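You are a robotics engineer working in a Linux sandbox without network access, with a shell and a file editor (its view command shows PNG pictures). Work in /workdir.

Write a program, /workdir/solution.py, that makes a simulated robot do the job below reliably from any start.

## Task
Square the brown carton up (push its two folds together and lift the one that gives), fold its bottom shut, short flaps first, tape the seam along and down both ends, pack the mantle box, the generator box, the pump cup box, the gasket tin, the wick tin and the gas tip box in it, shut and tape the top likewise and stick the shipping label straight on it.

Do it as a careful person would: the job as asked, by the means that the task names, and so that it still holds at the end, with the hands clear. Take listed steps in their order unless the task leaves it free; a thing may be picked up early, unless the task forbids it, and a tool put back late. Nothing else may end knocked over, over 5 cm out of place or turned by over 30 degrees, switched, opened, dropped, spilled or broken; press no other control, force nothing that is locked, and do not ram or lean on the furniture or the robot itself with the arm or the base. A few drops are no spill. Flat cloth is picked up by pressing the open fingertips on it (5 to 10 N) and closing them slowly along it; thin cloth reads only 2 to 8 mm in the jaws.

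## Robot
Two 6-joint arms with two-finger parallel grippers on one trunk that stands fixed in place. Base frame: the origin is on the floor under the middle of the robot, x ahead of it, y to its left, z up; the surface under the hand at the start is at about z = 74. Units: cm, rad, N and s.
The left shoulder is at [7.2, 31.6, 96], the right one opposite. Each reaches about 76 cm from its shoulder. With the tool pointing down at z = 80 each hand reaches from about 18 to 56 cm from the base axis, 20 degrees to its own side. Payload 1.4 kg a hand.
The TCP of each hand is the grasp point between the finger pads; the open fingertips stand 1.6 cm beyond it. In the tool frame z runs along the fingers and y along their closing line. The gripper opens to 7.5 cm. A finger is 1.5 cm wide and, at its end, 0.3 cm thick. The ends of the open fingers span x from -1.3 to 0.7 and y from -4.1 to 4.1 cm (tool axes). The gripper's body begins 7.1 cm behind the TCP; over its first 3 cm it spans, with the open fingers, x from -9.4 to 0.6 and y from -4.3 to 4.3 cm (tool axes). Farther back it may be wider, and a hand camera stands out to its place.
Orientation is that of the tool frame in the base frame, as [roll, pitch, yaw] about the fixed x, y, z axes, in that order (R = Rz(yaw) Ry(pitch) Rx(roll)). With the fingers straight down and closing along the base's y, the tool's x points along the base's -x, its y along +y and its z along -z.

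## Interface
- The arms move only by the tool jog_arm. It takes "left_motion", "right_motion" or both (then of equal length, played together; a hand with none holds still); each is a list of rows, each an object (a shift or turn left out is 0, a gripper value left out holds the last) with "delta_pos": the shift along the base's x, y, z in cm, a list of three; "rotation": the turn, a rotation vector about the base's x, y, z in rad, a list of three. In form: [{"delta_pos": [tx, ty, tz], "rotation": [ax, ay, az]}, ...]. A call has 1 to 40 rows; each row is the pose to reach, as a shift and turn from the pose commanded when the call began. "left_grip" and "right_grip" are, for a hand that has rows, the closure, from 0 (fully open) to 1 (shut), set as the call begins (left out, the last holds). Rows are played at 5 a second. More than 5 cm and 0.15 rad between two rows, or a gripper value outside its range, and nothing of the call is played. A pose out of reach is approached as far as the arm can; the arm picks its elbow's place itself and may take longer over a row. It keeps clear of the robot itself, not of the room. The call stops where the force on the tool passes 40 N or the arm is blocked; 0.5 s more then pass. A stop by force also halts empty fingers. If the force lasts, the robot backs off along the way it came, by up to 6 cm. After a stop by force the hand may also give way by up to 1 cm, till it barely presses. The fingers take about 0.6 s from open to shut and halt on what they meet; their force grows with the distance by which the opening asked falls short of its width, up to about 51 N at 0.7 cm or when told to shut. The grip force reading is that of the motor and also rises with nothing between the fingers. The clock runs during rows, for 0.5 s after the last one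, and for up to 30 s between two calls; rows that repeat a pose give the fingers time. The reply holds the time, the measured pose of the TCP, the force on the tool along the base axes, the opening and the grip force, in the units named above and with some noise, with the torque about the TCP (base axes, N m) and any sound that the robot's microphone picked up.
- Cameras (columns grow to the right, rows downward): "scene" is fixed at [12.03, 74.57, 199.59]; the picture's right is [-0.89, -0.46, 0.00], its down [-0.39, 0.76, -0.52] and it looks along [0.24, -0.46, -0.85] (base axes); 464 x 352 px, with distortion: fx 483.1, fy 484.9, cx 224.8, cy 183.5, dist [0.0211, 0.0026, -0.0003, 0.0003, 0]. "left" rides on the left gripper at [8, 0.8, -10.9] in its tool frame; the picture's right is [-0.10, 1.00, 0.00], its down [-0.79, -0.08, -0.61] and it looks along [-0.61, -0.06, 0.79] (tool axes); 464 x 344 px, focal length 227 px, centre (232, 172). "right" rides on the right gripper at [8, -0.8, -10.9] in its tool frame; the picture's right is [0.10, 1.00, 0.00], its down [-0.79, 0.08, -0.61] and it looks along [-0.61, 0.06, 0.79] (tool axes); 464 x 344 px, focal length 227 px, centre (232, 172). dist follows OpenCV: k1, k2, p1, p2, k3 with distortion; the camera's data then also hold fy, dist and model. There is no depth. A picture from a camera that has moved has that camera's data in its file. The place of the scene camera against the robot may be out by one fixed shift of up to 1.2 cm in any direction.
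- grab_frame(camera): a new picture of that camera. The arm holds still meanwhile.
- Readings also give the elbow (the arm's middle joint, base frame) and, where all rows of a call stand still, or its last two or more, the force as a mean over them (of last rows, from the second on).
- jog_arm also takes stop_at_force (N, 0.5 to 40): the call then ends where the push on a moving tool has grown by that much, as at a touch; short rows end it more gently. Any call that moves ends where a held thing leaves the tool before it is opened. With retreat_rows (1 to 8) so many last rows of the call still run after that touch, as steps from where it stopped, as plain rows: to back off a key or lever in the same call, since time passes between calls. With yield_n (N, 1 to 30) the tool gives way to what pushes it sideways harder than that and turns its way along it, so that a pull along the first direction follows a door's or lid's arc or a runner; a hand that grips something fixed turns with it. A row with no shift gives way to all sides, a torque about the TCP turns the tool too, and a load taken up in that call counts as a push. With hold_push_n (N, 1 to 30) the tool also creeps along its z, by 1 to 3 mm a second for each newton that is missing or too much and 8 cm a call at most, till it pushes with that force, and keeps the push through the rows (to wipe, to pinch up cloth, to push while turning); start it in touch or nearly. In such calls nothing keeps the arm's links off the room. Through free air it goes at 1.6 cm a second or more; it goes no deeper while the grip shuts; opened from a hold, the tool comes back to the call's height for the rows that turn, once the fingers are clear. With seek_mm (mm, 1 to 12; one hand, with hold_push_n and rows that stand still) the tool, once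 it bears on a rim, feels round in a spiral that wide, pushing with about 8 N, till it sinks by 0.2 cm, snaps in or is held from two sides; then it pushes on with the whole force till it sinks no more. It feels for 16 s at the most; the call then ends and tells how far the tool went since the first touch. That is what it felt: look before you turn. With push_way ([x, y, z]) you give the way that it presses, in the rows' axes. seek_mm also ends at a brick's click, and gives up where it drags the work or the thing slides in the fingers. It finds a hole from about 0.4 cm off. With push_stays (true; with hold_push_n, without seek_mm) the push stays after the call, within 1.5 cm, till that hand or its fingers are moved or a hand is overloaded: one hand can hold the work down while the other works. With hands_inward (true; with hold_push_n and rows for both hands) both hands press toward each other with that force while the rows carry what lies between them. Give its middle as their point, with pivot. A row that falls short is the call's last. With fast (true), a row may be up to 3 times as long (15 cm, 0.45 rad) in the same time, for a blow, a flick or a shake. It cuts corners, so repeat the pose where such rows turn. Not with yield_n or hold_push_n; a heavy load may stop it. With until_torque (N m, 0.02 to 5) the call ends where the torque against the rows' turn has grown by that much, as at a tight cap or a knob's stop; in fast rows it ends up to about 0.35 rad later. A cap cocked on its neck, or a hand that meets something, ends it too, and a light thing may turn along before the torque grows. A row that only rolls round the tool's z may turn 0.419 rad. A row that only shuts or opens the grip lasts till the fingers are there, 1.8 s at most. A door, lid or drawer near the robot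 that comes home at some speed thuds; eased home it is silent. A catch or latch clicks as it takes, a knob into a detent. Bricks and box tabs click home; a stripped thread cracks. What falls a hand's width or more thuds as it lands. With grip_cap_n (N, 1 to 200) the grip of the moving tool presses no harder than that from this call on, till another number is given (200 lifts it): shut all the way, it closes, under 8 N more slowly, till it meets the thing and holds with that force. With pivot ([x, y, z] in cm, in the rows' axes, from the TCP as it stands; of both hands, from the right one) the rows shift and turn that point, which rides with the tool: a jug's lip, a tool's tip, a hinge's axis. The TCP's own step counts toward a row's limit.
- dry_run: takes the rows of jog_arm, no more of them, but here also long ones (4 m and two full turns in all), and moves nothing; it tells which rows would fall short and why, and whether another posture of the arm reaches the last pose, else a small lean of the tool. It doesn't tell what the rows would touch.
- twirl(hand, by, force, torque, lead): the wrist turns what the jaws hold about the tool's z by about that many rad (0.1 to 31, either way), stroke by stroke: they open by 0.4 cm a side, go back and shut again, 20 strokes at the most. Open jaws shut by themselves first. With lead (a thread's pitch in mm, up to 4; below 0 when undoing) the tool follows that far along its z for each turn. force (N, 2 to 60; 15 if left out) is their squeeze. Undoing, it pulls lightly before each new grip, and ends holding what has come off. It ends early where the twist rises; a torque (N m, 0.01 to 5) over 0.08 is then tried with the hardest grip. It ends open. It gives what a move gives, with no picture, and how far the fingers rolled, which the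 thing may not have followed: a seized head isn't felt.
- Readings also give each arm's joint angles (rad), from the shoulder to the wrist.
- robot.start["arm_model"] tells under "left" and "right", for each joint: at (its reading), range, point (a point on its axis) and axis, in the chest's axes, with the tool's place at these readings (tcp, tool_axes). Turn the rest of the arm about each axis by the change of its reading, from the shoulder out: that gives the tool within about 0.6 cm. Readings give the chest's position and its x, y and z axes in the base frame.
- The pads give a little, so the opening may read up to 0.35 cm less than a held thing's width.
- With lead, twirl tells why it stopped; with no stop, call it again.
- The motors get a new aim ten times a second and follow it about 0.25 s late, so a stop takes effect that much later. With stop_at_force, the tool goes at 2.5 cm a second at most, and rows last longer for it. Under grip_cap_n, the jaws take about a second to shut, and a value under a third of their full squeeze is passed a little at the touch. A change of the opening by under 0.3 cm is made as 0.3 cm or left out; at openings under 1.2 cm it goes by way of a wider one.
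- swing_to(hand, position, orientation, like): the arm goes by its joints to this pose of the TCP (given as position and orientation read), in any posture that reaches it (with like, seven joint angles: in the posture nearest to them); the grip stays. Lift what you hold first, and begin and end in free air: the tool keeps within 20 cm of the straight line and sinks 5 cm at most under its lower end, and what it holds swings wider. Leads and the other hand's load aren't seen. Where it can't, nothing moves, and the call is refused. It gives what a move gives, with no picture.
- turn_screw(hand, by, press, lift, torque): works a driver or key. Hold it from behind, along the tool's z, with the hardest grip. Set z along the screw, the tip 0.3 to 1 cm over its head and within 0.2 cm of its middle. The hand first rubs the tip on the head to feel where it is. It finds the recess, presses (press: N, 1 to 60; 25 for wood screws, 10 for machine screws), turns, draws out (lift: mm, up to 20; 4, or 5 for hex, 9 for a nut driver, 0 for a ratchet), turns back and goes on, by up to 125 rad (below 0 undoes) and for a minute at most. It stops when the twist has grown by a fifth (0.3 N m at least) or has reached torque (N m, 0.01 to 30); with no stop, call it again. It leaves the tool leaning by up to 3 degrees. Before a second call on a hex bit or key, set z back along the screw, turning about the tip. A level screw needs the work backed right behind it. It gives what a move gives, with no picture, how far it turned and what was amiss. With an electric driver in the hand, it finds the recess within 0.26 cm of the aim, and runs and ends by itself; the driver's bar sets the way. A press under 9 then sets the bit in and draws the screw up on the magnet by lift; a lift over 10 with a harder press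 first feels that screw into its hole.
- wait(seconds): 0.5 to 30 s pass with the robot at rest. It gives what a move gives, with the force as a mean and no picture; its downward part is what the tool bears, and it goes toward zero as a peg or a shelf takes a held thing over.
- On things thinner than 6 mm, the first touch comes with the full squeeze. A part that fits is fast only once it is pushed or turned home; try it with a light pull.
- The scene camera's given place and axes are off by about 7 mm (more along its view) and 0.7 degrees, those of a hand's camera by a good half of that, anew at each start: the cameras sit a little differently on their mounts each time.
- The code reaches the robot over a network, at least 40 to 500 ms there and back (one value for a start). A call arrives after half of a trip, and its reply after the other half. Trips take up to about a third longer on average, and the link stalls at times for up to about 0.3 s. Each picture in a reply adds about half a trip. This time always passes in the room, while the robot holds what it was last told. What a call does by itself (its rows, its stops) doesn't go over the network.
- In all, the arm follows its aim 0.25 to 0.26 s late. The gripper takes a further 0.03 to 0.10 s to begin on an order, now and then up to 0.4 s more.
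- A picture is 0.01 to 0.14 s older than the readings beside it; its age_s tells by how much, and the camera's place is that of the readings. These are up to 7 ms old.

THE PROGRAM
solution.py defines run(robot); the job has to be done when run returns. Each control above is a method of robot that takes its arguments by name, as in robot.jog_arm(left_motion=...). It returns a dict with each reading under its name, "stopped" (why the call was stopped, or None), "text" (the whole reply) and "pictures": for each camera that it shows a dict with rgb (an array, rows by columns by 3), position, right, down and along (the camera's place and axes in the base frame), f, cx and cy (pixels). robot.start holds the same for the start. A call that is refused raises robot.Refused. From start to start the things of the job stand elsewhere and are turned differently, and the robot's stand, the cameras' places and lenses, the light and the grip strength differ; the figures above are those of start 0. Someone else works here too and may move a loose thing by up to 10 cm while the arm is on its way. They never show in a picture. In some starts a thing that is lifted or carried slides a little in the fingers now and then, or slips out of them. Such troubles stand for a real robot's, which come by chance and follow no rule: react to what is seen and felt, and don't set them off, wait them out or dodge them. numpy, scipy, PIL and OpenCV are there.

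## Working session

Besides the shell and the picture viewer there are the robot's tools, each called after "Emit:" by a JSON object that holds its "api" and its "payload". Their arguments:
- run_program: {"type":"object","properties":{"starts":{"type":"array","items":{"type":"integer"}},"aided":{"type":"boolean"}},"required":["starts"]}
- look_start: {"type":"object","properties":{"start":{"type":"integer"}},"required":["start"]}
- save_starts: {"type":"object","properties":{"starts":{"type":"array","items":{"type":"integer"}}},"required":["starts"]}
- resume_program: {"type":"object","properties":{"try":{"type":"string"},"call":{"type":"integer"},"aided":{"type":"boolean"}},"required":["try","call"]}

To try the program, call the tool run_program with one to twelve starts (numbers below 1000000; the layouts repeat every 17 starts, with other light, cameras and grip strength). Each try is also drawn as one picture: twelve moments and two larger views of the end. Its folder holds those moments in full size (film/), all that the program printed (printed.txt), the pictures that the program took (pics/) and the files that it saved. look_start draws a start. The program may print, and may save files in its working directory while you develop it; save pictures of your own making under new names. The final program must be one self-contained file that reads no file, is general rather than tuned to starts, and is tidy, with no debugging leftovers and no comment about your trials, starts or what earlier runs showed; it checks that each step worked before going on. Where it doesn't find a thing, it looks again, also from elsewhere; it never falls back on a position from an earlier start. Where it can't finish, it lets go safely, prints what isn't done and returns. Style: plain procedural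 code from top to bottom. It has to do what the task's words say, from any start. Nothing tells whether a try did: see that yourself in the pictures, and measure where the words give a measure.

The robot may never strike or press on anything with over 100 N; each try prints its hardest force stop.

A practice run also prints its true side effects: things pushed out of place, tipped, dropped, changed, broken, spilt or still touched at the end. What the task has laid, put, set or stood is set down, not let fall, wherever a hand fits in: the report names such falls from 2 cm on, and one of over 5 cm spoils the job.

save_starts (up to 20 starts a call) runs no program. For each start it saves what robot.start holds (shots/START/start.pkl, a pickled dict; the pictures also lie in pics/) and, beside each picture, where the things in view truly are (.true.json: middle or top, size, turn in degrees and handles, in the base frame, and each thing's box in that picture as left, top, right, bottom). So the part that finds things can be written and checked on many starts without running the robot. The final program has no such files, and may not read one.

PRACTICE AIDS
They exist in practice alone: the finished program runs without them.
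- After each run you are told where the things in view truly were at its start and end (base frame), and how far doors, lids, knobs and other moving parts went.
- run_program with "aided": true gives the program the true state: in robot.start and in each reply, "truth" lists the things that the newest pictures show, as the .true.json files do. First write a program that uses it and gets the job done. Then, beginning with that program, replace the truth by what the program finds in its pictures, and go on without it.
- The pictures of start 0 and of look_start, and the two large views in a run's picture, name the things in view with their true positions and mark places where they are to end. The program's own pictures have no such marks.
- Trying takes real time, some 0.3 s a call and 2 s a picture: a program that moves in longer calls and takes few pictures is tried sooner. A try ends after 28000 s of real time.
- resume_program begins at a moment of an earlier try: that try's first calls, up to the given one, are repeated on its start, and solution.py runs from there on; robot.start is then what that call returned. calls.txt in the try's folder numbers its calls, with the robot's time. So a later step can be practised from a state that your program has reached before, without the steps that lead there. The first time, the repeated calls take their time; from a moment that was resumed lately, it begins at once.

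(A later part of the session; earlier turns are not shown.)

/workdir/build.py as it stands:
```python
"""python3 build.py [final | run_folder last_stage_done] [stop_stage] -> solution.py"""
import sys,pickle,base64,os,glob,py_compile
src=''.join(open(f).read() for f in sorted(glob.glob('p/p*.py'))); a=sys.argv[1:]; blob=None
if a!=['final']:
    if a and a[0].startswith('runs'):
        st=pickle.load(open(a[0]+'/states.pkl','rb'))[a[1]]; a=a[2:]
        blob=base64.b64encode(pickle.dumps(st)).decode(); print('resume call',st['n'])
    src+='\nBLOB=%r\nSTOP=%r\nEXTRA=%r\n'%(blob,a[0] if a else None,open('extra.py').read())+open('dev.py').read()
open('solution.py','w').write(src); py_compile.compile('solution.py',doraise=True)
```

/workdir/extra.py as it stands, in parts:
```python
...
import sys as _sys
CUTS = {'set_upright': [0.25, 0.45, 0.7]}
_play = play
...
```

```bash
cd /workdir && tail -25 runs/152*/log.txt; sed -i "s/CUTS = {'set_upright': \[0.25, 0.45, 0.7\]}/CUTS = {'set_upright': [0.7]}/" extra.py && python3 build.py runs/149_start45 tape_seam pack
```

```text
258 -- pack
258 > lead {'left': 2}
267 carton [41.7 3.9] [1 -0 -2 0 -0 -2] 0.25 true [41.8 3.9] [0 0 -1 1 -0 1] z79.2
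269 item mant [54.7 34.6 19.7 -0.1] 0.67 [55.1 34.8 76.7 -161.0]
273 w4.87 p4
275 inhand [0.3 -0.5 -0.0 -0.7] 0.54 t9
281 carton [41.8 4.5] [3 -0 -3 -1 -0 -2] 0.25 true [41.9 4.6] [1 0 -1 -0 -0 1] z79.2
283 item gene [46.5 54.3 19.9 -0.1] 0.70 [46.9 54.6 76.4 -161.0]
287 w2.52 p4
289 inhand [0.3 -0.3 -0.0 -0.3] 0.58 t11
295 carton [41.8 4.5] [3 -1 -3 -1 -1 -2] 0.26 true [41.9 4.6] [1 0 -1 -0 -0 1] z79.3
297 item pump [45.2 30.8 24.0 -0.2] 0.65 [45.3 31.0 76.6 -157.0]
301 w3.89 p-0
308 carton [41.8 4.1] [3 -1 -3 -1 -1 -2] 0.26 true [42.0 4.3] [2 0 -1 -0 -0 0] z79.3
310 item gask [51.5 44.3 -2.0 -0.1] 0.44 [51.8 44.7 76.4 -161.0]
314 w4.87 p23
321 carton [41.8 4.9] [4 -1 -3 -1 -0 -3] 0.26 true [41.8 4.9] [2 0 -1 -0 -0 0] z79.2
323 item wick [41.3 40.4 -8.6 -0.2] 0.35 [41.5 40.8 76.8 -157.0]
327 w4.08 p-0
334 carton [41.9 5.2] [5 -1 -3 -1 -1 -3] 0.26 true [42.1 5.5] [4 0 -1 -0 -0 0] z79.2
336 item gas  [36.4 50.2 24.0 0.1] 0.58 [36.6 50.7 76.5 -156.0]
340 w3.55 p23
347 carton [41.9 5.2] [5 -1 -3 -1 -1 -2] 0.27 true [42.1 5.5] [4 0 -1 -0 -0 0] z79.2
347 items  man[-1.5 2.0 76.1]4 gen[-2.4 -2.8 75.9]4 pum[-0.6 -2.8 78.3]4 gas[4.6 2.7 75.9]0 wic[-0.5 3.1 79.1]4 gas[4.4 -3.1 76.0]0
347 DONE
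resume call 197
```

Emit:
{"api": "resume_program", "payload": {"try": "runs/149_start45", "call": 197, "aided": true}}

```text
start 45: the program ran to its end; ended at 854 s after 130 calls; force stops 0; side effects: none; picture: runs/153_start45/film.png
truly, at the start (base frame, cm): brown carton middle [39.3, 12.0, 74.2], turned -90.0 degrees; mantle box middle [55.1, 34.8, 76.7], turned -161.0 degrees; brown carton inside top [34.9, 12.0, 81.8], turned -90.0 degrees; generator box middle [46.9, 54.6, 76.4], turned -161.0 degrees; pump cup box middle [45.3, 31.0, 76.6], turned -157.0 degrees; gasket tin middle [51.8, 44.7, 76.4], turned -161.0 degrees; wick tin middle [41.5, 40.8, 76.8], turned -157.0 degrees; gas tip box middle [36.6, 50.7, 76.5], turned -156.0 degrees; shipping label middle [47.4, -41.4, 82.7], turned -89.0 degrees; brown carton back bottom flap middle [30.3, -3.0, 75.1], turned to 0.0 degrees (shut 90.0, open 0.0); brown carton front bottom flap middle [30.4, 12.0, 74.2], turned to 0.0 degrees (shut 90.0, open 0.0); brown carton back wall middle [39.2, -3.0, 75.1], turned to 178.0 degrees (shut 90.0, open 0.0); brown carton left bottom flap middle [30.9, 15.5, 74.8], turned to 0.0 degrees (shut 90.0, open 0.0); brown carton left wall middle [39.4, 15.5, 74.8], turned to 2.0 degrees (shut 90.0, open 0.0); brown carton back top flap middle [48.1, -3.1, 75.1], turned to 0.0 degrees (shut 90.0, open 0.0); brown carton front top flap middle [48.2, 11.9, 74.2], turned to 0.0 degrees (shut 90.0, open 0.0)
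truly, at the end (base frame, cm): brown carton middle [41.7, 13.6, 79.2], turned 4.0 degrees; pump cup box middle [41.9, 3.1, 78.3], turned -176.0 degrees; wick tin middle [41.9, 8.8, 79.1], turned -167.0 degrees; gas tip box middle [47.1, 3.2, 76.0], turned -175.0 degrees; shipping label middle [47.4, -41.4, 82.7], turned -89.0 degrees; brown carton front top flap middle [41.7, 13.6, 88.1], turned to -0.4 degrees (shut 90.0, open 0.0); brown carton back top flap middle [42.9, -1.7, 88.1], turned to 0.1 degrees (shut 90.0, open 0.0); brown carton left top flap middle [31.1, 5.1, 87.7], turned to 0.4 degrees (shut 90.0, open 0.0); brown carton back wall middle [42.9, -1.7, 79.2], turned to 90.3 degrees (shut 90.0, open 0.0); brown carton left wall middle [31.1, 5.1, 79.2], turned to 89.7 degrees (shut 90.0, open 0.0); brown carton right top flap middle [53.5, 6.8, 87.7], turned to -1.4 degrees (shut 90.0, open 0.0); brown carton left bottom flap middle [34.9, 5.4, 74.6], turned to 89.9 degrees (shut 90.0, open 0.0); brown carton right wall middle [53.4, 6.7, 79.2], turned to 89.7 degrees (shut 90.0, open 0.0); red tape gun middle [46.9, -26.0, 78.1], turned 1.0 degrees; brown carton right bottom flap middle [49.6, 6.5, 74.6], turned to 89.9 degrees (shut 90.0, open 0.0); order board middle [46.5, 43.2, 74.6], turned -159.0 degrees
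truly, parts that move: brown carton back bottom flap turns from 90 (shut) to 0 (open) degrees: 0 at the start, 0 to 90.2 on the way, 90 at the end; brown carton front bottom flap turns from 90 (shut) to 0 (open) degrees: 0 at the start, 0 to 90.3 on the way, 90.2 at the end; brown carton back wall turns from 90 (shut) to 0 (open) degrees: 178 at the start, 90.3 to 178 on the way, 90.3 at the end; brown carton left bottom flap turns from 90 (shut) to 0 (open) degrees: 0 at the start, 0 to 90 on the way, 89.9 at the end; brown carton left wall turns from 90 (shut) to 0 (open) degrees: 2 at the start, 2 to 89.7 on the way, 89.7 at the end; brown carton back top flap turns from 90 (shut) to 0 (open) degrees: 0 at the start, 0 to 1.3 on the way, 0.1 at the end; brown carton front top flap turns from 90 (shut) to 0 (open) degrees: 0 at the start, -0.4 to 1.5 on the way, -0.4 at the end; brown carton right bottom flap turns from 90 (shut) to 0 (open) degrees: 90 at the start, 89.9 to 90 on the way, 89.9 at the end
DONE 327 853.5
```

```bash
cd /workdir && cp v/extra_base.py extra.py && cat p/p8_tape.py p/p8b_fetch.py
```

```text
# ---------------------------------------------------------------- taping

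GUN_GRIP = vec(-19.3, 3.08, -0.4), tool(tilted(X, 15), -X)           # the hand on the handle, from the roller, in the gun's axes
GUN_SAG = 0.8                     # by so much the upright gun hangs lower than it was gripped
DROOP = 16                        # the roller's sideways shift, over the relative growth of the handle in the picture

# Places of the roller: along the seam, above the top, the handle's tilt, and the force forward and down.
FAR_WALL = [(14, -5.2, 6, 0, 0), (12.7, -5.2, 6, 0, 0), (12.7, -5.2, 5, -6, 0)]
FAR_EDGE = [(12.7, -1.3, 14, -6, 0), (12.7, -0.5, 15, -3, 0), (11.8, 1.2, 15, -1.5, 0), (9, 1.4, 15, 0, 0), (9, 1.1, 15, 0, 9)]
SEAM = [(3, 1.1, 28, -1, 9), (-2.5, 1.1, 44, -1, 9)]
NEAR_EDGE = [(-11, 1.1, 47, -1, 7), (-11.3, 1.1, 49, 0, 0), (-13.3, 0, 50, 0, 0), (-13.9, -2.6, 50, 0, 0), (-12.55, -2.9, 50, 0, 0)]


def last_tab():
    """Down the near wall; raising the handle there brings the blade onto the tape."""
    low = -5.8 if known['rim'] == UPRIGHT else -7
    return [(-12.55, -2.9, 50, 6, 0), (-12.55, low, 50, 6, 0), (-12.55, low, 28, 6, 0), (-12.55, low, 28, 0, 0), (-16.5, low, 22, 0, 0)]


def top_frame(place=None):
    return frame(known['carton'] if place is None else place, known['rim'] + CARD)


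def lying(place, up=0):
    """The hand's waypoint on the gun as that lies on its side."""
    axes = turn(Z, place[2])
    return frame(place, GUN_MIDDLE + up)[0] + axes @ (GUN_GRIP[0] + GUN_SAG * X), axes @ GUN_GRIP[1]


def rolling(along, up, tilt, push=0, press=0, aside=0, place=None):
    """The hand's waypoint with the gun's roller over the seam. The gun may turn a little where the arm needs that."""
    middle, ahead, left = top_frame(known['seam'] if place is None else place)
    roller, nose = middle + along * ahead + aside * left + up * Z, tilted(ahead, tilt)
    options = []
    for angle in sorted(np.linspace(-6.5, np.interp(along, (0, 11), (10, 1)), 16), key=abs):
        axes = turn(Z, angle + 0.6 * aside) @ np.array([nose, cross(nose, left), -left]).T
        waypoint = roller + axes @ GUN_GRIP[0], axes @ GUN_GRIP[1], push * ahead - press * Z
        options.append((margin('right', *waypoint), waypoint))
        if options[-1][0] > 0.06:
            break
    return max(options, key=lambda option: option[0])[1]


def taping_room(place):
    """The right arm's least margin in taping the carton at a place."""
    return min(margin('right', *rolling(*spot, place=place)) for spot in (FAR_WALL[0], NEAR_EDGE[3], *last_tab()[1::3]))


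def taping_place():
    """The middle of the few places where the right arm can draw the gun over the whole seam."""
    key = 'taping place', known['rim']
    if key not in known:
        y = free_place(rectangle(25, 17), vec(42, -6, 11), 1)[1]
        places = np.array([[(x, y, angle) for angle in range(2, 21, 2)] for x in max(38, known['table edge'] + 4) + np.arange(9)])
        rooms = np.minimum(np.apply_along_axis(taping_room, 2, places), 0.06)
        worst = cv2.erode(rooms, np.ones((3, 3))) + cv2.blur(np.maximum(rooms, -0.05), (3, 5))
        known[key] = places[1:-1, 1:-1].reshape(-1, 3)[worst[1:-1, 1:-1].argmax()]
    return known[key]


def straddle(up, force=0, back=0, aside=0):
    """The left hand's fingertips on either side of the seam."""
    middle, ahead, left = top_frame()
    way = unit(ahead - 0.25 * left)
    return tipped(middle - (0.5 + back) * ahead + aside * left + up * Z, tool(tilted(way, 38 + 1.5 * up), -way), -force * Z)


def dab(along, aside, up, force=0):
    """The left hand's fingertips on the shut carton."""
    middle, ahead, left = top_frame()
    return leaning('left', middle + along * ahead + aside * left + up * Z, tool(tilted(direction(-80), 35), -Z), -force * Z)


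def see_gun():
    views = []
    for offset in (vec(-16, -6, 26), vec(-22, -14, 32), vec(-8, -14, 30)):
        middle, nose, _ = frame(known['gun'], GUN_MIDDLE)
        views += watch(middle - 16 * nose, ['right'], offset)
        place, score = find_gun(views, within(known['gun'], 14 + 6 * (len(views) - 1)))
        if score > 0.4:
            known['gun'] = place
            return
    raise Trouble('the tape gun is not to be seen')


def handle_breadth():
    """How broad the held handle looks at its tail, which comes nearer to the camera as the gun droops in the fingers."""
    red = colour_map(look('right'), 'red')[4:40]
    return max(1, np.median(sum((np.cumprod(half > 0.1, axis=1) * half).sum(1) for half in (red[:, 237::-1], red[:, 238:]))))


def holds_gun():
    if not grips('right') or not 1.7 < width('right') < 3.6:
        load['right'] = (0, ZERO, ZERO)
    return load['right'][0] > 0


def carry(*waypoints, **options):
    """Move the hand with the gun in it."""
    go('right', *waypoints, **options)
    if not holds_gun():
        raise Slipped('the tape gun slipped from the fingers')


def take_gun():
    check_gun()
    for _ in range(5):
        see_gun()
        p, R = lying(known['gun'])
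        above = p - 3 * X + 9 * Z, turn(Y, -15) @ R
        swing({'right': [above], 'left': [parked('left')]}, hold=3)
        place, score = fit(placed(GUN), known['gun'], [0.5, 0.5, 1.5], [look('right')], 'red')
        if score < 0.3 or np.abs(place - known['gun']).max() > 2:
            continue
        known.setdefault('gun home', known['gun'])
        go('right', (p - 3 * R[:, 2] + Z, R), jaws=6, step=1.5, grip_cap_n=200)
        go('right', (p, R), step=0.6, hold=2)
        settle('right', 0.25)
        grip('right', 0, hold=5)
        known['handle'] = handle_breadth()
        offset, axes = GUN_GRIP
        load['right'] = (5, (vec(-14, 4, 0) - offset) @ axes, -offset @ axes)
        if holds_gun() and width('right') < 2.55:
            return carry((p + 3 * Z, R), (p + 11 * Z, R), step=0.8, hold=2)
        load['right'] = (0, ZERO, ZERO)
        grip('right', OPEN)
        go('right', above)
    raise Trouble('the tape gun cannot be picked up')


def above_gun(place):
    p, R = lying(place, 19)
    return p - 4 * X, turn(Y, -12) @ R


def lay_down(p, R):
    """Lower the gun and let go of it. It lands early if it has slid in the fingers."""
    settle('right')
    carry((p + 0.3 * Z, R), step=0.6)
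    p = p + max(0, pose('right')[0][2] - p[2] - 0.7) * Z
    load['right'] = (0, ZERO, ZERO)
    go('right', (p, R), hold=8)
    grip('right', width('right') + 3.1)
    go('right', (p - 3 * R[:, 2] + Z, R), over('right', p - 3 * R[:, 2], R, 13))


def put_gun():
    known['gun'] = home = known['gun home']
    carry(*by_joints('right', aim['right'], above_gun(home), lying(home, 8)), step=2.5, hold=2)
    lay_down(*lying(home))


def release_flaps():
    go('left', straddle(1.3, 3), straddle(5.5), straddle(10), jaws=OPEN, step=0.8)


def hold_flaps():
    """Press both long flaps flat with the left hand, a fingertip on each."""
    for _ in range(4):
        swing({'left': [straddle(10)]}, jaws={'left': OPEN})
        go('left', straddle(5.5))
        go('left', straddle(3, 1), straddle(1.3, 6), step=0.5)
        go('left', straddle(1.3, 7), jaws=4.5, hold=3)
        if go('left', straddle(0, 13), hold=1) and (pose('left')[0] - aim['left'][0])[2] < 1:
            known['carton'][4:] = 90
            return
        release_flaps()
        see_carton(hands=['left'])
    raise Trouble('the long flaps do not lie flat')


def draw_to(place):
    """Slide the carton along its length by the pressed flaps, pulling harder till it follows."""
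    shift = place[0] - known['carton'][0]
    if abs(shift) < 1.3:
        return
    swing({'right': [parked('right')]})
    hold_flaps()
    (p, R, force), start, way = aim['left'], pose('left')[0], np.sign(shift) * top_frame()[1]
    for pull in (3, 5, 7, 9):
        go('left', (p + abs(shift) * way, R, force + pull * way), step=0.4, hold=2)
        moved = (pose('left')[0] - start) @ way
        if moved > abs(shift) - 0.5:
            break
    known['carton'][:2] += moved * way[:2]
    go('left', (p + moved * way, R, force))
    release_flaps()
    see_shut()


def see_shut():
    """Look at the carton when its long flaps may be taped down or may have sprung back."""
    known['carton'][4 + LEFT:] = 65
    see_carton((1, 1, 3, 1, 1, 1, 18, 18))


def roll(places):
    """Lead the roller through the places; gives what was heard on the way."""
    heard.clear()
    carry(*[rolling(*place) for place in places], step=0.5, angle=0.05, hold=2)
    return set(heard)


def start_tape():
    """Roll up the far wall. Tells whether the tape was heard to run, which it does only close to the seam's line."""
    sounds = roll(FAR_WALL)
    (p, R), (middle, ahead, _) = pose('right'), top_frame(known['seam'])
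    known['seam'][:2] += np.clip((p + R @ load['right'][2] - middle) @ ahead - 13, -1.2, 1.2) * ahead[:2]
    if 'rip' in sounds | roll([(12.7, -3.3, 7.5, -6, 0)]):
        return True
    roll([(13.7, -3.3, 7.5)])
    return False


def lay_tape(aside):
    """Notes whether the tape took hold and was heard to be cut at its end, and only there."""
    hold_flaps()
    left = top_frame()[2]
    known['carton'][:2] -= (0.5 if known['rim'] == BOTTOM_UP else 0.1) * left[:2]          # pressing the flaps shoves the empty carton
    known['seam'] = known['carton'][:3] + aside * left
    route = [rolling(16, 6.5, 55, aside=-19), rolling(15, 2.5, 28, aside=-10), rolling(15, -1.5, 16)]
    carry(*by_joints('right', aim['right'], above_gun(known['gun']), *route), step=2, hold=2)
    droop = DROOP * math.log(handle_breadth() / known['handle'])
    known['seam'] -= droop * left
    if not -1.5 < droop < 4 or taping_room(known['seam']) < -0.14 or not start_tape():
        carry(*by_joints('right', aim['right'], *route[::-1]), step=2)
        release_flaps()
        swing({'left': [parked('left')]})
        return
    sounds = roll(FAR_EDGE)
    go('left', straddle(0), straddle(2.4, 0, 2, 1), straddle(3.4, 0, 2, 12), dab(3, 17, 6), step=1.5)
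    sounds |= roll(SEAM)
    go('left', dab(7.5, 2, 3), dab(7.5, 0.5, 1.5), jaws=0, step=2)
    go('left', dab(7.5, 0.5, 0), dab(7.5, 0.5, 0, 11), step=0.5)
    sounds |= roll(NEAR_EDGE)
    known['tape cut'] = any('snap' in roll(last_tab()[first:]) for first in (0, 1)) and 'snap' not in sounds
    go('left', dab(7.5, 0.5, 0), dab(7.5, 4, 4), dab(3, 22, 8), step=2)
    carry(*by_joints('right', aim['right'], rolling(-15, 2.5, 30), rolling(-8, 5.5, 40), rolling(10, 7.5, 60, aside=-8)), step=2.5)


def tape_contrasts():
    """By how much the seam's line is redder than the card beside it, at spots on the top and down the near wall."""
    views = see_carton((1.5, 1, 6, 2, 0.1, 0.1, 2, 2))
    middle, ahead, left = top_frame()
    spots = [(middle + along * ahead, Z) for along in (9, 4.5, 0, -4.5, -9)]
    spots += [(middle - (HALF_LENGTH + CARD) * ahead - depth * Z, -ahead) for depth in (1.5, 3)]
    points, normals = (np.array(part) for part in zip(*spots))
    contrasts = []
    for view in views + watch(points[-1], ['left'], 12 * left - 14 * ahead + 14 * Z):
        sights = view['camera'][0] - points
        facing = (sights * normals).sum(1) > 0.22 * np.linalg.norm(sights, axis=1)
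        pixels = project(view['camera'], points[:, None] + np.outer((-1, 0, 1, -6, -5, -4.2, 4.2, 5, 6), left))
        excess = view['rgb'] @ np.float32([math.exp(-white[view['hand']][0]), -1, 0])
        redness = np.log(sample(cv2.GaussianBlur(excess, (0, 0), 1.2), pixels).clip(0) + 6)
        contrasts.append((redness[:, :3].mean(1) - np.median(redness[:, 3:], axis=1)) * facing * sample(view['free'], pixels).min(1))
    return np.max(contrasts, axis=0)


def tape_seam():
    """Each new try begins with a new grip on the gun."""
    for aside in (0, 0, -1, 1, 0):
        for shift in (draw_to, slide_to) * 2:
            place = known['carton'][:3]
            if taping_room(place) < 0.01 or taping_room(place + (0.5, -1, 1)) < -0.12:
                shift(taping_place())
        known['tape cut'] = False
        try:
            take_gun()
            lay_tape(aside)
            put_gun()
        except Slipped:
            withdraw('right')
            withdraw('left')
            recover_gun()
        if known['tape cut'] and tape_contrasts().min() > 0.25:
            return
        see_shut()
    raise Trouble('the tape does not hold')




# ---------------------------------------------------------------- a gun that has fallen

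# The gun's parts about the middle of its handle.
HANDLE, TAPE_ROLL = prism(rectangle(12.6, 2.15), -1.4, 1.4), prism(circle(11) + vec(12.35, 2.78, 0), -2.4, 2.4)
ROLLER = vec(22.85, -3.08, 0)
GUN_HULL = np.vstack([HANDLE[0], TAPE_ROLL[0], prism(rectangle(3, 3) + ROLLER, -2.9, 2.9)[0]])
RESTS = ((0, 0), (0, 180), (26, -90))                     # rise of its nose and roll: hub up, hub down, and on its edge


def gun_axes(yaw, rise, roll):
    return turn(Z, yaw) @ turn(Y, -rise) @ turn(X, roll)


def tumbled(solid):
    """The model of a part of the gun, seen from any side: the handle's middle, and the gun's heading, rise and roll."""
    corners, faces = solid
    return lambda x: (corners @ gun_axes(*x[3:]).T + x[:3], faces + [[len(faces[0]) + k for k in faces[0]]])


def find_handle(views):
    return likeliest(overhead(views, 'red', 77.5), rectangle(12.6, 2.4), range(0, 180, 9), ~inside(ORDER_BOARD, known['order board'], 2))


def find_fallen_gun(views):
    """The red handle tells where the gun lies, and the roll of tape which way round. Gives the place and how clear that is."""
    x, y, angle, _ = find_handle(views)
    options = []
    for end, rest in itertools.product((0, 180), RESTS):
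        place, score = fit(tumbled(HANDLE), (x, y, 77.3, angle + end, *rest), (1.2, 1.2, 1, 5, 5, 3), views, 'red', 12)
        options.append((place, min(1, score / 0.3) * fit(tumbled(TAPE_ROLL), place, (0.4, 0.4, 0.4, 2, 3, 8), views, 'orange', 8)[1]))
    return max(options, key=lambda option: option[1])


def view_from_above(target, aside=0):
    """The right hand's view of a place, from as nearly above it as the arm reaches."""
    out = outward('right', target)
    back = max(0, np.linalg.norm(level(target - shoulder('right'))) - 24)
    return watch(target, ['right'], (33 * Z - back * out + aside * cross(Z, out)) * (1, -1, 1))[0]


def see_fallen_gun():
    x, y = known['table edge'], known['gun home'][1] + 10
    views = []
    for target in ((x + 18, y - 5), (x + 3, y + 4), (x + 36, y + 4), (64, -4)):
        views.append(view_from_above(vec(*target, TABLE)))
        guess = find_handle(views)
        if guess[3] > 0.3:
            middle, along, _ = frame(guess, 77)
            along = along * np.sign(along @ outward('right', middle))
            place, score = find_fallen_gun([view_from_above(middle + end * along, aside) for end, aside in ((-4, 0), (4, -6), (10, 5))])
            if score > 0.1:
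                return place
    raise Trouble('the fallen tape gun is not to be seen')


def floor_under(points):
    """The height of what lies under the points, or close beside them. The wall and the instruction sheet count as very high."""
    things = ((TOOL_BOARD, known['tool board'], 0, BOARD), (rectangle(17, 12), known['label'], 1, FEEDER_TOP),
              (rectangle(23, 16), known['carton'], 1, known['rim'] + 4))
    heights = [np.where(inside(outline, place, room, points), top, TABLE) for outline, place, room, top in things]
    return np.max(heights + [200 * ((points[:, 1] < known['label'][1] - 8) | (points[:, 0] > known['sheet']))], axis=0)


def has_room(p, R, carried=np.zeros((0, 3))):
    """Whether the right hand and its wrist can be at a pose, with points that the hand carries."""
    wrist = forward('right', inverse('right', p, R))[2][3:5] - (0, 2, 4)
    points = np.vstack([p + np.vstack([HAND_CORNERS, carried]) @ R.T, wrist])
    return (points[:, 2] > floor_under(points) + 1).all() and margin('right', p, R) > 0.04


def topple_gun(place):
    """Push a gun that stands on its edge over by the top of its roll, so that its hub comes up."""
    axes = gun_axes(*place[3:])
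    hub, top = unit(level(axes[:, 2])), place[:3] + axes @ TAPE_ROLL[0].mean(0) + 3.6 * Z
    for tilt, twist in itertools.product((0, 12, 24, 36), (0, 30, -30)):
        R = tool(tilted(hub, tilt), -turn(Z, twist) @ outward('right', top))
        way = [leaning('right', top + out * hub + up * Z, R)[:2] for out, up in ((1, 10), (4.2, 3), (4.2, 0), (-3, 0), (-3, 10))]
        if all(has_room(*waypoint) for waypoint in way):
            swing({'right': way[:1]}, jaws={'right': 0})
            return go('right', *way[1:], step=0.7)
    raise Trouble('the fallen tape gun is out of reach')


def grips_on_gun(place):
    """The ways to take the handle from above: the hand's pose, and the same in the gun's axes once that has settled in the jaws."""
    axes = gun_axes(*place[3:])
    for side, pitch, along, facing in itertools.product((0, 12, -12), (15, 0, 30, -15, 45), (3.5, 1, -2), (1, -1)):
        held = along * X - 0.4 * Z, tool(tilted(X, pitch), -facing * X)
        p, R = place[:3] + axes @ held[0], axes @ turn(X, side) @ held[1]
        p[2] = max(p[2], floor_under(p[None])[0] + 2)
        if has_room(p, R) and has_room(p - 4 * R[:, 2], R):
            yield (p, R), held


def rests_for_gun():
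    """Poses for the gun to lie at on its board, the nearest to its home first."""
    home = known['gun home']
    middle = frame(home, GUN_MIDDLE)[0] - turn(Z, home[2]) @ (ROLLER - 8 * X)
    places = itertools.product(range(-120, 121, 20), (0, 4, -4, 8, -8), (0, 3, 6))
    for yaw, ahead, aside in sorted(places, key=lambda place: abs(place[0]) / 5 + abs(place[1]) + place[2]):
        axes = turn(Z, home[2] + yaw)
        p = middle + vec(ahead, aside, 0) - 8 * axes[:, 0]
        if floor_under(p + GUN_HULL @ axes.T).max() == BOARD and p[0] > known['table edge'] + 3:
            yield p, axes


def plan_fetch(place):
    """The hand's poses to pick the gun up at, to carry it through and to lay it down at."""
    options = list(grips_on_gun(place))
    for (middle, axes), (pick, (offset, R)) in itertools.product(rests_for_gun(), options):
        rest = middle + axes @ offset, axes @ R
        for height in (10, 17, 26) if has_room(*rest) else ():
            ends = [(p + height * Z, lean('right', p + height * Z, S, 0.05)) for p, S in (pick, rest)]
            way = ends[:1] + by_joints('right', *ends)
            if all(has_room(*waypoint, (GUN_HULL - offset) @ R) for waypoint in way):
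                return pick, way, rest
    raise Trouble('the fallen tape gun is out of reach')


def fetch_gun():
    """Bring the gun back to its place, hub up. That may take several grips."""
    see_shut()
    for _ in range(6):
        place = see_fallen_gun()
        axes = gun_axes(*place[3:])
        known['gun'] = np.r_[(place[:3] + axes @ ROLLER)[:2], wrapped(place[3])]
        if axes[2, 2] > 0.98 and (np.abs(known['gun'] - known['gun home']) < (3, 3, 9)).all():
            return
        if axes[2, 2] < -0.7:
            raise Trouble('the fallen tape gun lies on its hub')
        if axes[2, 2] < 0.7:
            topple_gun(place)
            continue
        (p, R), way, rest = plan_fetch(place)
        swing({'right': way[:1]}, jaws={'right': 6}, grip_cap_n=200)
        go('right', (p - 4 * R[:, 2], R))
        go('right', (p, R), step=0.6, hold=2)
        grip('right', 0, hold=5)
        load['right'] = (5, (place[:3] + axes @ vec(8.85, 0.9, 0) - p) @ R, ZERO)
        try:
            carry((p + 3 * Z, R), way[0], step=0.8)
            carry(*way[1:], (rest[0] + 5 * Z, rest[1]), step=1.5, angle=0.06, hold=2)
            lay_down(*rest)
        except Slipped:
            withdraw('right')
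    raise Trouble('the tape gun cannot be put back')


def recover_gun():
    """What can be done without the gun goes on even if that stays where it fell."""
    try:
        fetch_gun()
    except Trouble as trouble:
        known['gun lost'] = str(trouble)
        withdraw('right')


def check_gun():
    if 'gun lost' in known:
        raise Trouble(known['gun lost'])
```

```bash
cd /workdir && cat p/p3_views.py p/p4_fit.py p/p5_things.py
```

```text
# ---------------------------------------------------------------- pictures

FOCAL, CENTRE = 227.2, vec(231.5, 171.5)
MOUNT = {hand: (vec(8.0, 0.8 * s, -10.93), tool(vec(-0.6093, -0.0598 * s, 0.7907), vec(-0.0977 * s, 0.9952, 0)))
         for hand, s in SIDE.items()}
FINGER_ENDS = np.array([[0.6, -3.9, 1.5], [0.6, 3.86, 1.5]])          # of the open jaws, in the tool's axes
MARK = vec(46.5, 24, 75)
OWN_HAND = np.array([[168, 128], [186, 148], [182, 235], [275, 235], [275, 148], [292, 125], [320, 150], [400, 205],
                     [435, 260], [464, 344], [0, 344], [20, 265], [60, 210], [140, 152]])

white = {hand: np.zeros(2) for hand in SIDE}                 # each camera's colour cast


def make_view(hand, picture, jaws_open=True):
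    """A picture with the joint readings that it was taken at and a mask of what the hand leaves free."""
    place, axes = MOUNT[hand]
    R = np.array([picture[key] for key in ('right', 'down', 'along')]).T @ axes.T
    q = inverse(hand, np.array(picture['position']) - R @ place + base_error[hand], R)
    rgb = np.asarray(picture['rgb'], np.uint8)
    free = np.ones(rgb.shape[:2], np.uint8)
    cv2.fillPoly(free, [OWN_HAND], 0)
    if not jaws_open:
        free[125:, 100:364] = 0
    view = {'hand': hand, 'q': q + give(own_weight(hand, q)), 'rgb': rgb, 'free': free}
    view['camera'] = camera_pose(view)
    return view


def mounted(hand):
    """The camera's place and axes in the tool's."""
    return MOUNT[hand][0] + mount_error[hand][:3], MOUNT[hand][1] @ rotation(mount_error[hand][3:])


def camera_pose(view):
    p, R = forward(view['hand'], view['q'] + joint_error[view['hand']])[:2]
    place, axes = mounted(view['hand'])
    return p + R @ place, R @ axes


def project(camera, points):
    """Pixels of points; those behind the camera land far outside the picture."""
    local = (points - camera[0]) @ camera[1]
    return np.where(local[..., 2:] > 1, CENTRE + FOCAL * local[..., :2] / np.maximum(local[..., 2:], 1), -9999)


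def sample(image, pixels):
    """Values of an image at an array of pixels with two leading axes; 0 outside."""
    return cv2.remap(image, pixels.astype(np.float32), None, cv2.INTER_LINEAR)


def features(view):
    """Rays to and descriptors of the distinct points of a picture."""
    points, codes = cv2.SIFT_create(0, 3, 0.015).detectAndCompute(cv2.cvtColor(view['rgb'], cv2.COLOR_RGB2GRAY), view['free'])
    if len(points) < 2:
        return np.zeros((2, 3)) + Z, np.zeros((2, 128))
    rays = np.c_[(np.array([point.pt for point in points]) - 0.25 - CENTRE) / FOCAL, np.ones(len(points))]
    return rays / np.linalg.norm(rays, axis=1, keepdims=True), np.sqrt(codes / codes.sum(1, keepdims=True))


def epipolar(cameras, pairs):
    """By how many pixels each pair of rays misses meeting."""
    i, j, a, b = pairs
    places, axes = (np.array(part) for part in zip(*cameras))
    a, b, base = np.einsum('nij,nj->ni', axes[i], a), np.einsum('nij,nj->ni', axes[j], b), places[j] - places[i]
    return FOCAL * (np.cross(a, b) * base).sum(1) / np.sqrt((np.cross(base, a) ** 2 + np.cross(base, b) ** 2).sum(1))


def match(views):
    """Pairs of rays from two views that seem to show the same point."""
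    found = [features(view) for view in views]
    parts = []
    for i, (rays, codes) in enumerate(found):
        for j, (other_rays, other_codes) in enumerate(found[:i]):
            unlike = 1 - codes @ other_codes.T
            best, two = unlike.argmin(1), np.partition(unlike, 1, axis=1)
            sure = (two[:, 0] < 0.6 * two[:, 1]) & (unlike.argmin(0)[best] == np.arange(len(best)))
            parts.append((np.full(sure.sum(), i), np.full(sure.sum(), j), rays[sure], other_rays[best[sure]]))
    pairs = [np.concatenate(part) for part in zip(*parts)]
    near = np.abs(epipolar([view['camera'] for view in views], pairs)) < 28
    return [part[near] for part in pairs]


def finger_ends(views):
    """Pixels of the two fingertips, which stay dark while the background changes."""
    bright = np.percentile([view['rgb'].max(2) for view in views], 85, axis=0).astype(np.float32)
    ends = []
    for column, row in project(MOUNT[views[0]['hand']], FINGER_ENDS).round().astype(int):
        patch = cv2.resize(bright[row - 16:row + 24, column - 20:column + 20], None, fx=4, fy=4)
        dark = patch < (np.percentile(patch, 3) + np.median(patch[:60])) / 2
        _, parts, sizes, _ = cv2.connectedComponentsWithStats(dark.astype(np.uint8))
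        rows, columns = np.nonzero(parts == 1 + sizes[1:, cv2.CC_STAT_AREA].argmax())
        ends.append((column - 20.375 + columns[rows < rows.min() + 12].mean() / 4, row - 16.375 + rows.min() / 4))
    return np.array(ends)


def improve(misses, x, prior, spread, scale, trust):
    """One robust Gauss-Newton step. misses(x) are in pixels; those far beyond the scale count little."""
    r = misses(x)
    J = np.array([(misses(x + 1e-4 * spread * e) - r) / 1e-4 for e in np.eye(len(x))]).T
    weights = trust / scale ** 2 / (1 + (r / scale) ** 2) ** 2
    return x - spread * np.linalg.solve(J.T @ (J * weights[:, None]) + np.eye(len(x)), J.T @ (weights * r) + (x - prior) / spread)


def look(hand):
    picture = link['robot'].grab_frame(camera=hand)['pictures'][hand]
    return make_view(hand, picture, width(hand) > OPEN - 0.5)


def viewpoint(hand, target, offset):
    """A pose that puts the camera at an offset from the target, or near that, and shows the target clear of the fingers."""
    options = []
    for lower, nearer in itertools.product((0, 3, 6), (0, 3, 6, 9, 12, -3, -6, -9)):
        place = target + offset - nearer * outward(hand, target + offset) - lower * Z
        sight = tool(target - place, -outward(hand, target) - Z)
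        R = turn(sight[:, 1], 17) @ sight
        options.append((place - R @ MOUNT[hand][0], R))
    return max(options, key=lambda option: min(margin(hand, *option), 0.06))


def watch(target, hands=SIDE, offset=vec(-16, 19, 26)):
    """Views of a place, each hand's from its own side. A hand that does not look makes way, unless it bears a load."""
    goals = {hand: [parked(hand)] for hand in SIDE if not load[hand][0]}
    goals.update({hand: [viewpoint(hand, target, offset * (1, SIDE[hand], 1))] for hand in hands})
    swing(goals, jaws=dict.fromkeys(hands, OPEN), hold=3)
    views = [look(hand) for hand in hands]
    for hand in goals:
        if np.abs(inverse(hand, *command[hand]) - readings(hand))[:3].max() > 0.03:
            realign(hand)
    return views


def adopt(errors):
    """Set the errors of both arms. The readings are true, or nearly so, at one mark on the table."""
    for hand, values in zip(SIDE, errors.reshape(2, -1)):
        joint_error[hand], mount_error[hand], base_error[hand] = values[:6], values[6:12], ZERO
        mark = MARK * (1, SIDE[hand], 1)
        q = inverse(hand, mark, tool(-Z, -X))
        base_error[hand] = mark + values[12:] - forward(hand, q + values[:6] + give(own_weight(hand, q)))[0]


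def calibrate(views):
    """Find the errors of the joints' readings and of the cameras' mounts from how the views agree."""
    pairs = match(views)
    if len(pairs[0]) < 200:
        raise Trouble('the pictures show too little to calibrate the arms')
    ends = {hand: finger_ends([view for view in views if view['hand'] == hand]) for hand in SIDE}

    def misses(errors):
        adopt(errors)
        tips = [project(mounted(hand), FINGER_ENDS) - ends[hand] for hand in SIDE]
        return np.r_[epipolar([camera_pose(view) for view in views], pairs), np.tile(np.ravel(tips), 40) / 2]

    spread = np.tile(np.r_[np.radians([0.3, 0.3, 0.3, 2, 1.7, 2]), [0.25] * 3, [0.004] * 3, [0.2] * 3], 2)
    errors, before = np.zeros(len(spread)), dict(base_error)
    for scale in (20, 14, 10, 6, 4, 3, 2, 1.5, 1, 1):
        errors = improve(misses, errors, 0, spread, scale, 0.08)
    agreed = np.median(np.abs(misses(errors))) < 1.5
    for hand in SIDE:
        command[hand] = (command[hand][0] + base_error[hand] - before[hand], command[hand][1])
        aim[hand] = pose(hand) + (ZERO,)
    for view in views:
        view['camera'] = camera_pose(view)
    if not agreed:
        raise Trouble('the views do not agree')


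# ---------------------------------------------------------------- finding things

HUES = {'tan': (57, 24, 0.16), 'red': (5, 24, 0.25), 'blue': (-125, 45, 0.13), 'green': (135, 35, 0.14),
        'yellow': (81, 11, 0.55), 'orange': (60, 20, 0.62)}          # hue, its tolerance, least saturation


def ramp(values, middle, span):
    return np.clip((values - middle) / span + 0.5, 0, 1)


def tones(view):
    return np.log(cv2.GaussianBlur(view['rgb'].astype(np.float32), (0, 0), 0.7) + 8)


def balance(views):
    """Take each camera's colour cast from the greys that fill most of its pictures."""
    for hand in SIDE:
        chroma = -np.diff(np.vstack([tones(view)[view['free'] > 0][::11] for view in views if view['hand'] == hand]))
        for radius in (0.25, 0.15, 0.1, 0.08, 0.08):
            white[hand] = np.median(chroma[np.linalg.norm(chroma - white[hand], axis=1) < radius], axis=0)


def colour_map(view, colour):
    """How well each pixel has the colour, from 0 to 1."""
    if view.get('map for') != colour:
        tone = tones(view)
        a, b = np.moveaxis(-np.diff(tone) - white[view['hand']].astype(np.float32), 2, 0)
        saturation = np.hypot(a, b)
        if colour in HUES:
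            hue, tolerance, least = HUES[colour]
            off = np.abs(wrapped(np.degrees(np.arctan2(b, a)) - hue))
            likeness = ramp(saturation, least, 0.6 * least) * ramp(-off, -tolerance, 0.6 * tolerance)
        else:
            wood = tone[..., 1][colour_map(view, 'tan') * view['free'] > 0.5]
            light = tone[..., 1] - (np.percentile(wood, 65) if len(wood) > 500 else np.median(tone[..., 1]))
            shade = {'white': ramp(light, 0.22, 0.15), 'black': ramp(-light, 0.4, 0.3), 'plain': 1}[colour]
            likeness = ramp(-saturation, -0.16, 0.1) * shade
        view['map'], view['map for'] = likeness, colour
    return view['map']


def edge_maps(view, colour, blur):
    """The slope of the colour's map, and the strength of any edges by twice their direction."""
    if 'edges' not in view:
        tone = tones(view)
        planes = np.dstack([tone.mean(2), -1.5 * np.diff(tone)])
        dx, dy = (cv2.Sobel(planes, -1, i, 1 - i, scale=1 / 8) for i in (1, 0))
        doubled = np.dstack([(dx * dx - dy * dy).sum(2), 2 * (dx * dy).sum(2)])
        size = np.linalg.norm(doubled, axis=2, keepdims=True) ** 0.5
        view['edges'] = doubled / (size + 0.01) / (size + 0.07)
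    if view.get('maps for') != (colour, blur):
        slopes = [cv2.Sobel(colour_map(view, colour), -1, i, 1 - i, scale=1 / 8) for i in (1, 0)]
        maps = np.dstack(slopes + [0.35 * view['edges']]) * view['free'][..., None]
        view['maps'], view['maps for'] = cv2.GaussianBlur(maps, (0, 0), blur) * np.float32(2.5 * math.hypot(blur, 1)), (colour, blur)
    return view['maps']


def covered(rays, corners, faces, before=np.inf):
    """Which rays meet one of the faces before so many of their lengths; all as seen from the camera."""
    hidden = np.zeros(len(rays), bool)
    for face in faces:
        v = corners[face]
        sides = np.cross(v, np.roll(v, -1, 0))
        normal = sides.sum(0)
        depth = normal @ v[0]
        hidden |= (rays @ sides.T * depth > 0).all(1) & (abs(depth) < before * np.abs(rays @ normal) + 1e-9)
    return hidden


def spots_along(corners, edges, count):
    """About so many points on the edges: for each its two corners, and how far it lies from the first to the second."""
    lengths = [np.linalg.norm(corners[i] - corners[j]) for i, j in edges]
    spots = [(i, j, (k + 0.5) / n) for (i, j), length in zip(edges, lengths)
             for n in [math.ceil(count * length / sum(lengths))] for k in range(n)]
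    return [np.array(column) for column in zip(*spots)]


def support(shapes, faces, spots, views, colour, blur):
    """How well the views bear out the edges of each of some like shapes, which is about 1 at best."""
    first, second, part = spots
    along = shapes[:, second] - shapes[:, first]
    points = shapes[:, first] + along * part[:, None]
    scores, count = np.zeros(len(shapes)), len(part) / 8
    for view in views:
        place = view['camera'][0]
        rays, corners = points[0] - place, shapes[0] - place
        seen = (sample(view['free'], project(view['camera'], points[:1]))[0] > 0) & ~covered(rays, corners, faces, 0.985)
        if seen.sum() < 5:
            continue
        across = np.cross(along[0, seen], rays[seen])
        across *= 0.008 * np.linalg.norm(rays[seen], axis=1, keepdims=True) / np.linalg.norm(across, axis=1, keepdims=True)
        inward = 1.0 * covered(rays[seen] + across, corners, faces) - covered(rays[seen] - across, corners, faces)
        pixels = project(view['camera'], points[:, seen])
        tangent = project(view['camera'], points[:, seen] + 0.01 * along[:, seen]) - pixels
        dx, dy = np.moveaxis(tangent / (np.linalg.norm(tangent, axis=2, keepdims=True) + 1e-9), 2, 0)
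        maps = np.moveaxis(sample(edge_maps(view, colour, blur), pixels), 2, 0)
        scores += (inward * (maps[0] * dy - maps[1] * dx) + maps[2] * (dy * dy - dx * dx) - 2 * maps[3] * dx * dy).sum(1) / 2
        count += seen.sum()
    return scores / count


def fit(model, x, spread, views, colour, rounds=16):
    """Fit a model, which maps parameters to corners and faces, to the views. Gives the parameters and their support."""
    x, scatter, random = np.array(x, float), np.diag(np.square(spread)), np.random.default_rng(0)
    prior = x.copy()
    corners, faces = model(x)
    spots = spots_along(corners, sorted({tuple(sorted(pair)) for face in faces for pair in zip(face, face[1:] + face[:1])}), 220)
    for blur in np.repeat([5, 3, 1.7, 0.8], rounds // 4):
        tries = np.vstack([x, random.multivariate_normal(x, scatter, 50 + 25 * len(x))])
        scores = support(np.array([model(one)[0] for one in tries]), faces, spots, views, colour, blur)
        scores -= 0.004 * (((tries - prior) / spread) ** 2).sum(1)
        best = tries[np.argsort(-scores)[:len(tries) // 10]]
        scatter = 0.3 * scatter + 0.7 * (best - x).T @ (best - x) / len(best)
        x = best.mean(0)
    return x, scores.max()


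def best_fit(model, starts, spread, views, colour, rounds=16):
    return max((fit(model, x, spread, views, colour, rounds) for x in starts), key=lambda found: found[1])


def prism(outline, low, high):
    """Corners and faces of an upright solid."""
    n = len(outline)
    sides = [[k, (k + 1) % n, n + (k + 1) % n, n + k] for k in range(n)]
    return np.vstack([outline + high * Z, outline + low * Z]), [list(range(n))] + (sides if low < high else [])


def rectangle(length, breadth):
    return np.array([[1, 1, 0], [-1, 1, 0], [-1, -1, 0], [1, -1, 0]]) * vec(length, breadth, 0) / 2


def circle(diameter):
    return np.array([[cos(angle), sin(angle), 0] for angle in range(0, 360, 24)]) * diameter / 2


def joined(*solids):
    starts = np.cumsum([0] + [len(corners) for corners, _ in solids])
    return (np.vstack([corners for corners, _ in solids]),
            [[start + k for k in face] for start, (_, faces) in zip(starts, solids) for face in faces])


def placed(solid):
    """The model of a rigid thing, whose parameters are its x, y, heading and, if given, a change of height."""
    return lambda x: (solid[0] @ turn(Z, x[2]).T + vec(x[0], x[1], sum(x[3:])), solid[1])


CELL = 0.4
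GRID = np.dstack(np.meshgrid(np.arange(14, 90, CELL), np.arange(-76, 76, CELL), [0], indexing='ij'))


def overhead(views, colour, height):
    """How well each cell of the grid has the colour, supposing that it lies at the height."""
    total, weight = 0, 0.05
    points = GRID + height * Z
    for view in views:
        pixels, sight = project(view['camera'], points), view['camera'][0] - points
        steep = sample(view['free'], pixels) * (sight[..., 2] / np.linalg.norm(sight, axis=2)) ** 4
        total, weight = total + steep * sample(colour_map(view, colour), pixels), weight + steep
    return (total / weight).astype(np.float32)


def likeliest(plan, outline, headings, allowed=1, rim=1.6):
    """Where and how turned an outline or a solid covers most of a plan, and least around it: x, y and heading."""
    corners, faces = outline if isinstance(outline, tuple) else prism(outline, 0, 0)
    reach = math.ceil((np.linalg.norm(level(corners), axis=1).max() + rim) / CELL) + 2
    best = []
    for angle in headings:
        inner = np.zeros((2 * reach + 1,) * 2, np.uint8)
        cells = (corners @ turn(Z, angle).T)[:, 1::-1] / CELL + reach
        for face in faces:
            cv2.fillPoly(inner, [cells[face].round().astype(np.int32)], 1)
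        around = (cv2.distanceTransform(1 - inner, cv2.DIST_L2, 3) < rim / CELL) & (inner == 0)
        response = cv2.filter2D(plan, -1, inner / inner.sum() - around / around.sum(), borderType=cv2.BORDER_CONSTANT) * allowed
        best.append((*GRID.reshape(-1, 3)[response.argmax(), :2], angle, response.max()))
    return np.array(max(best, key=lambda one: one[3]))


# ---------------------------------------------------------------- the things of the job

ORDER = {'mantle box': ('red', 7, 5, 3), 'generator box': ('blue', 9, 2.6, 2.4), 'pump cup box': ('green', 5, 4, 2.8),
         'gasket tin': ('yellow', 5, 5, 2.4), 'wick tin': ('black', 4.2, 4.2, 3.2), 'gas tip box': ('white', 4.2, 3.6, 2.6)}
ORDER_BOARD, TOOL_BOARD, FLAT, LABEL = rectangle(21, 32), rectangle(35, 30), rectangle(25.1, 37), rectangle(11.4, 7.6)
FEEDER_TOP, GUN_MIDDLE = 82.7, 78.1

# The gun's red handle and hub as it lies, from its roller. The flat carton's short panel lies along its +y.
GUN = joined(prism(rectangle(12.6, 2.15) + vec(-22.85, 3.08, 0), 76.7, 79.5), prism(circle(7.3) + vec(-10.5, 5.86, 0), 80.45, 80.45))
FLAT_CARTON = joined(prism(rectangle(25.1, 21.75) - 7.625 * Y, 75.2, 75.2), prism(rectangle(24.8, 14.7) + 11.15 * Y, 74.9, 74.9))


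def within(centre, radius):
    return np.linalg.norm(GRID[..., :2] - centre[:2], axis=2) < radius


def inside(outline, place, margin=0, points=GRID):
    """Which of the points lie over a rectangle, with a margin."""
    return (np.abs((level(points) - vec(place[0], place[1], 0)) @ turn(Z, place[2])) <= outline.max(0) + margin).all(-1)


def least_score(name):
    return 0.13 if ORDER[name][0] == 'black' else 0.2


def fit_item(name, views, guess):
    colour, length, breadth, height = ORDER[name]
    solid = prism(circle(length) if 'tin' in name else rectangle(length, breadth), BOARD + height * (colour == 'white'), BOARD + height)
    starts = [np.r_[guess[:2], guess[2] + quarter, 0] for quarter in (0, 90)[:1 + (0 < length - breadth < 1.5)]]
    return best_fit(placed(solid), starts, [0.6, 0.6, 8, 0.15], views, colour)


def find_item(name, views, allowed):
    colour, length, breadth, height = ORDER[name]
    outline, headings = (circle(length), [0]) if 'tin' in name else (rectangle(length, breadth), range(0, 180, 15))
    return fit_item(name, views, likeliest(overhead(views, colour, BOARD + height - 0.5), outline, headings, allowed))


def find_gun(views, allowed):
    guess = likeliest(overhead(views, 'red', 80), GUN, range(-60, 61, 6), allowed)
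    return fit(placed(GUN), guess[:3], [0.8, 0.8, 3], views, 'red')


def find_label(views, allowed):
    guess = likeliest(overhead(views, 'white', FEEDER_TOP), LABEL, range(-45, 46, 9), allowed)
    return fit(placed(prism(LABEL, FEEDER_TOP, FEEDER_TOP)), np.r_[guess[:3], 0], [0.7, 0.7, 5, 0.2], views, 'white')


def find_board(outline, views, allowed, headings):
    guess = likeliest(overhead(views, 'tan', BOARD), outline, headings, allowed, rim=2.5)
    return fit(placed(prism(outline, TABLE, BOARD)), guess[:3], [1, 1, 3], views, 'tan')


def find_flat(views, allowed):
    guess = likeliest(overhead(views, 'tan', 75) * allowed, FLAT, range(-90, 90, 4), rim=2.5)
    return best_fit(placed(FLAT_CARTON), [guess[:3], guess[:3] + (0, 0, 180)], [0.8, 0.8, 2.5], views, 'tan')


def sheet_foot(views):
    """How near the instruction sheet comes."""
    sheet = cv2.erode(overhead(views, 'white', TABLE), np.ones((3, 15))) > 0.5
    return GRID[..., 0][sheet & (np.abs(GRID[..., 1]) < 18) & (GRID[..., 0] > 60)].min(initial=80) - CELL


def open_carton(rim, shut=False):
    """The model of a standing carton: its x, y, heading and shear, and how far its far, near, left and right flaps are folded."""
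    def model(x):
        ahead, left = direction(x[2]), direction(x[2] + 90 + x[3])
        corners, faces = prism(vec(x[0], x[1], 0) + rectangle(22.6, 15.6)[:, :2] @ (ahead, left), TABLE, rim)
        flaps = []
        for (i, j), angle, drop in zip(((3, 0), (1, 2), (0, 1), (2, 3)), x[4:], (CARD, CARD, 0, 0)):
            along = unit(corners[j] - corners[i])
            inward = cross(Z, along)
            a, b = corners[[i, j]] + 0.15 * inward - drop * Z + np.outer((0.3 + drop, -0.3 - drop), along)
            reach = FLAP * (Z * cos(angle) + inward * sin(angle))
            flaps.append((np.array([a, b, b + reach, a + reach]), [[0, 1, 2, 3]]))
        return joined((corners, faces[1:]), *flaps[2 * shut:])
    return model
```

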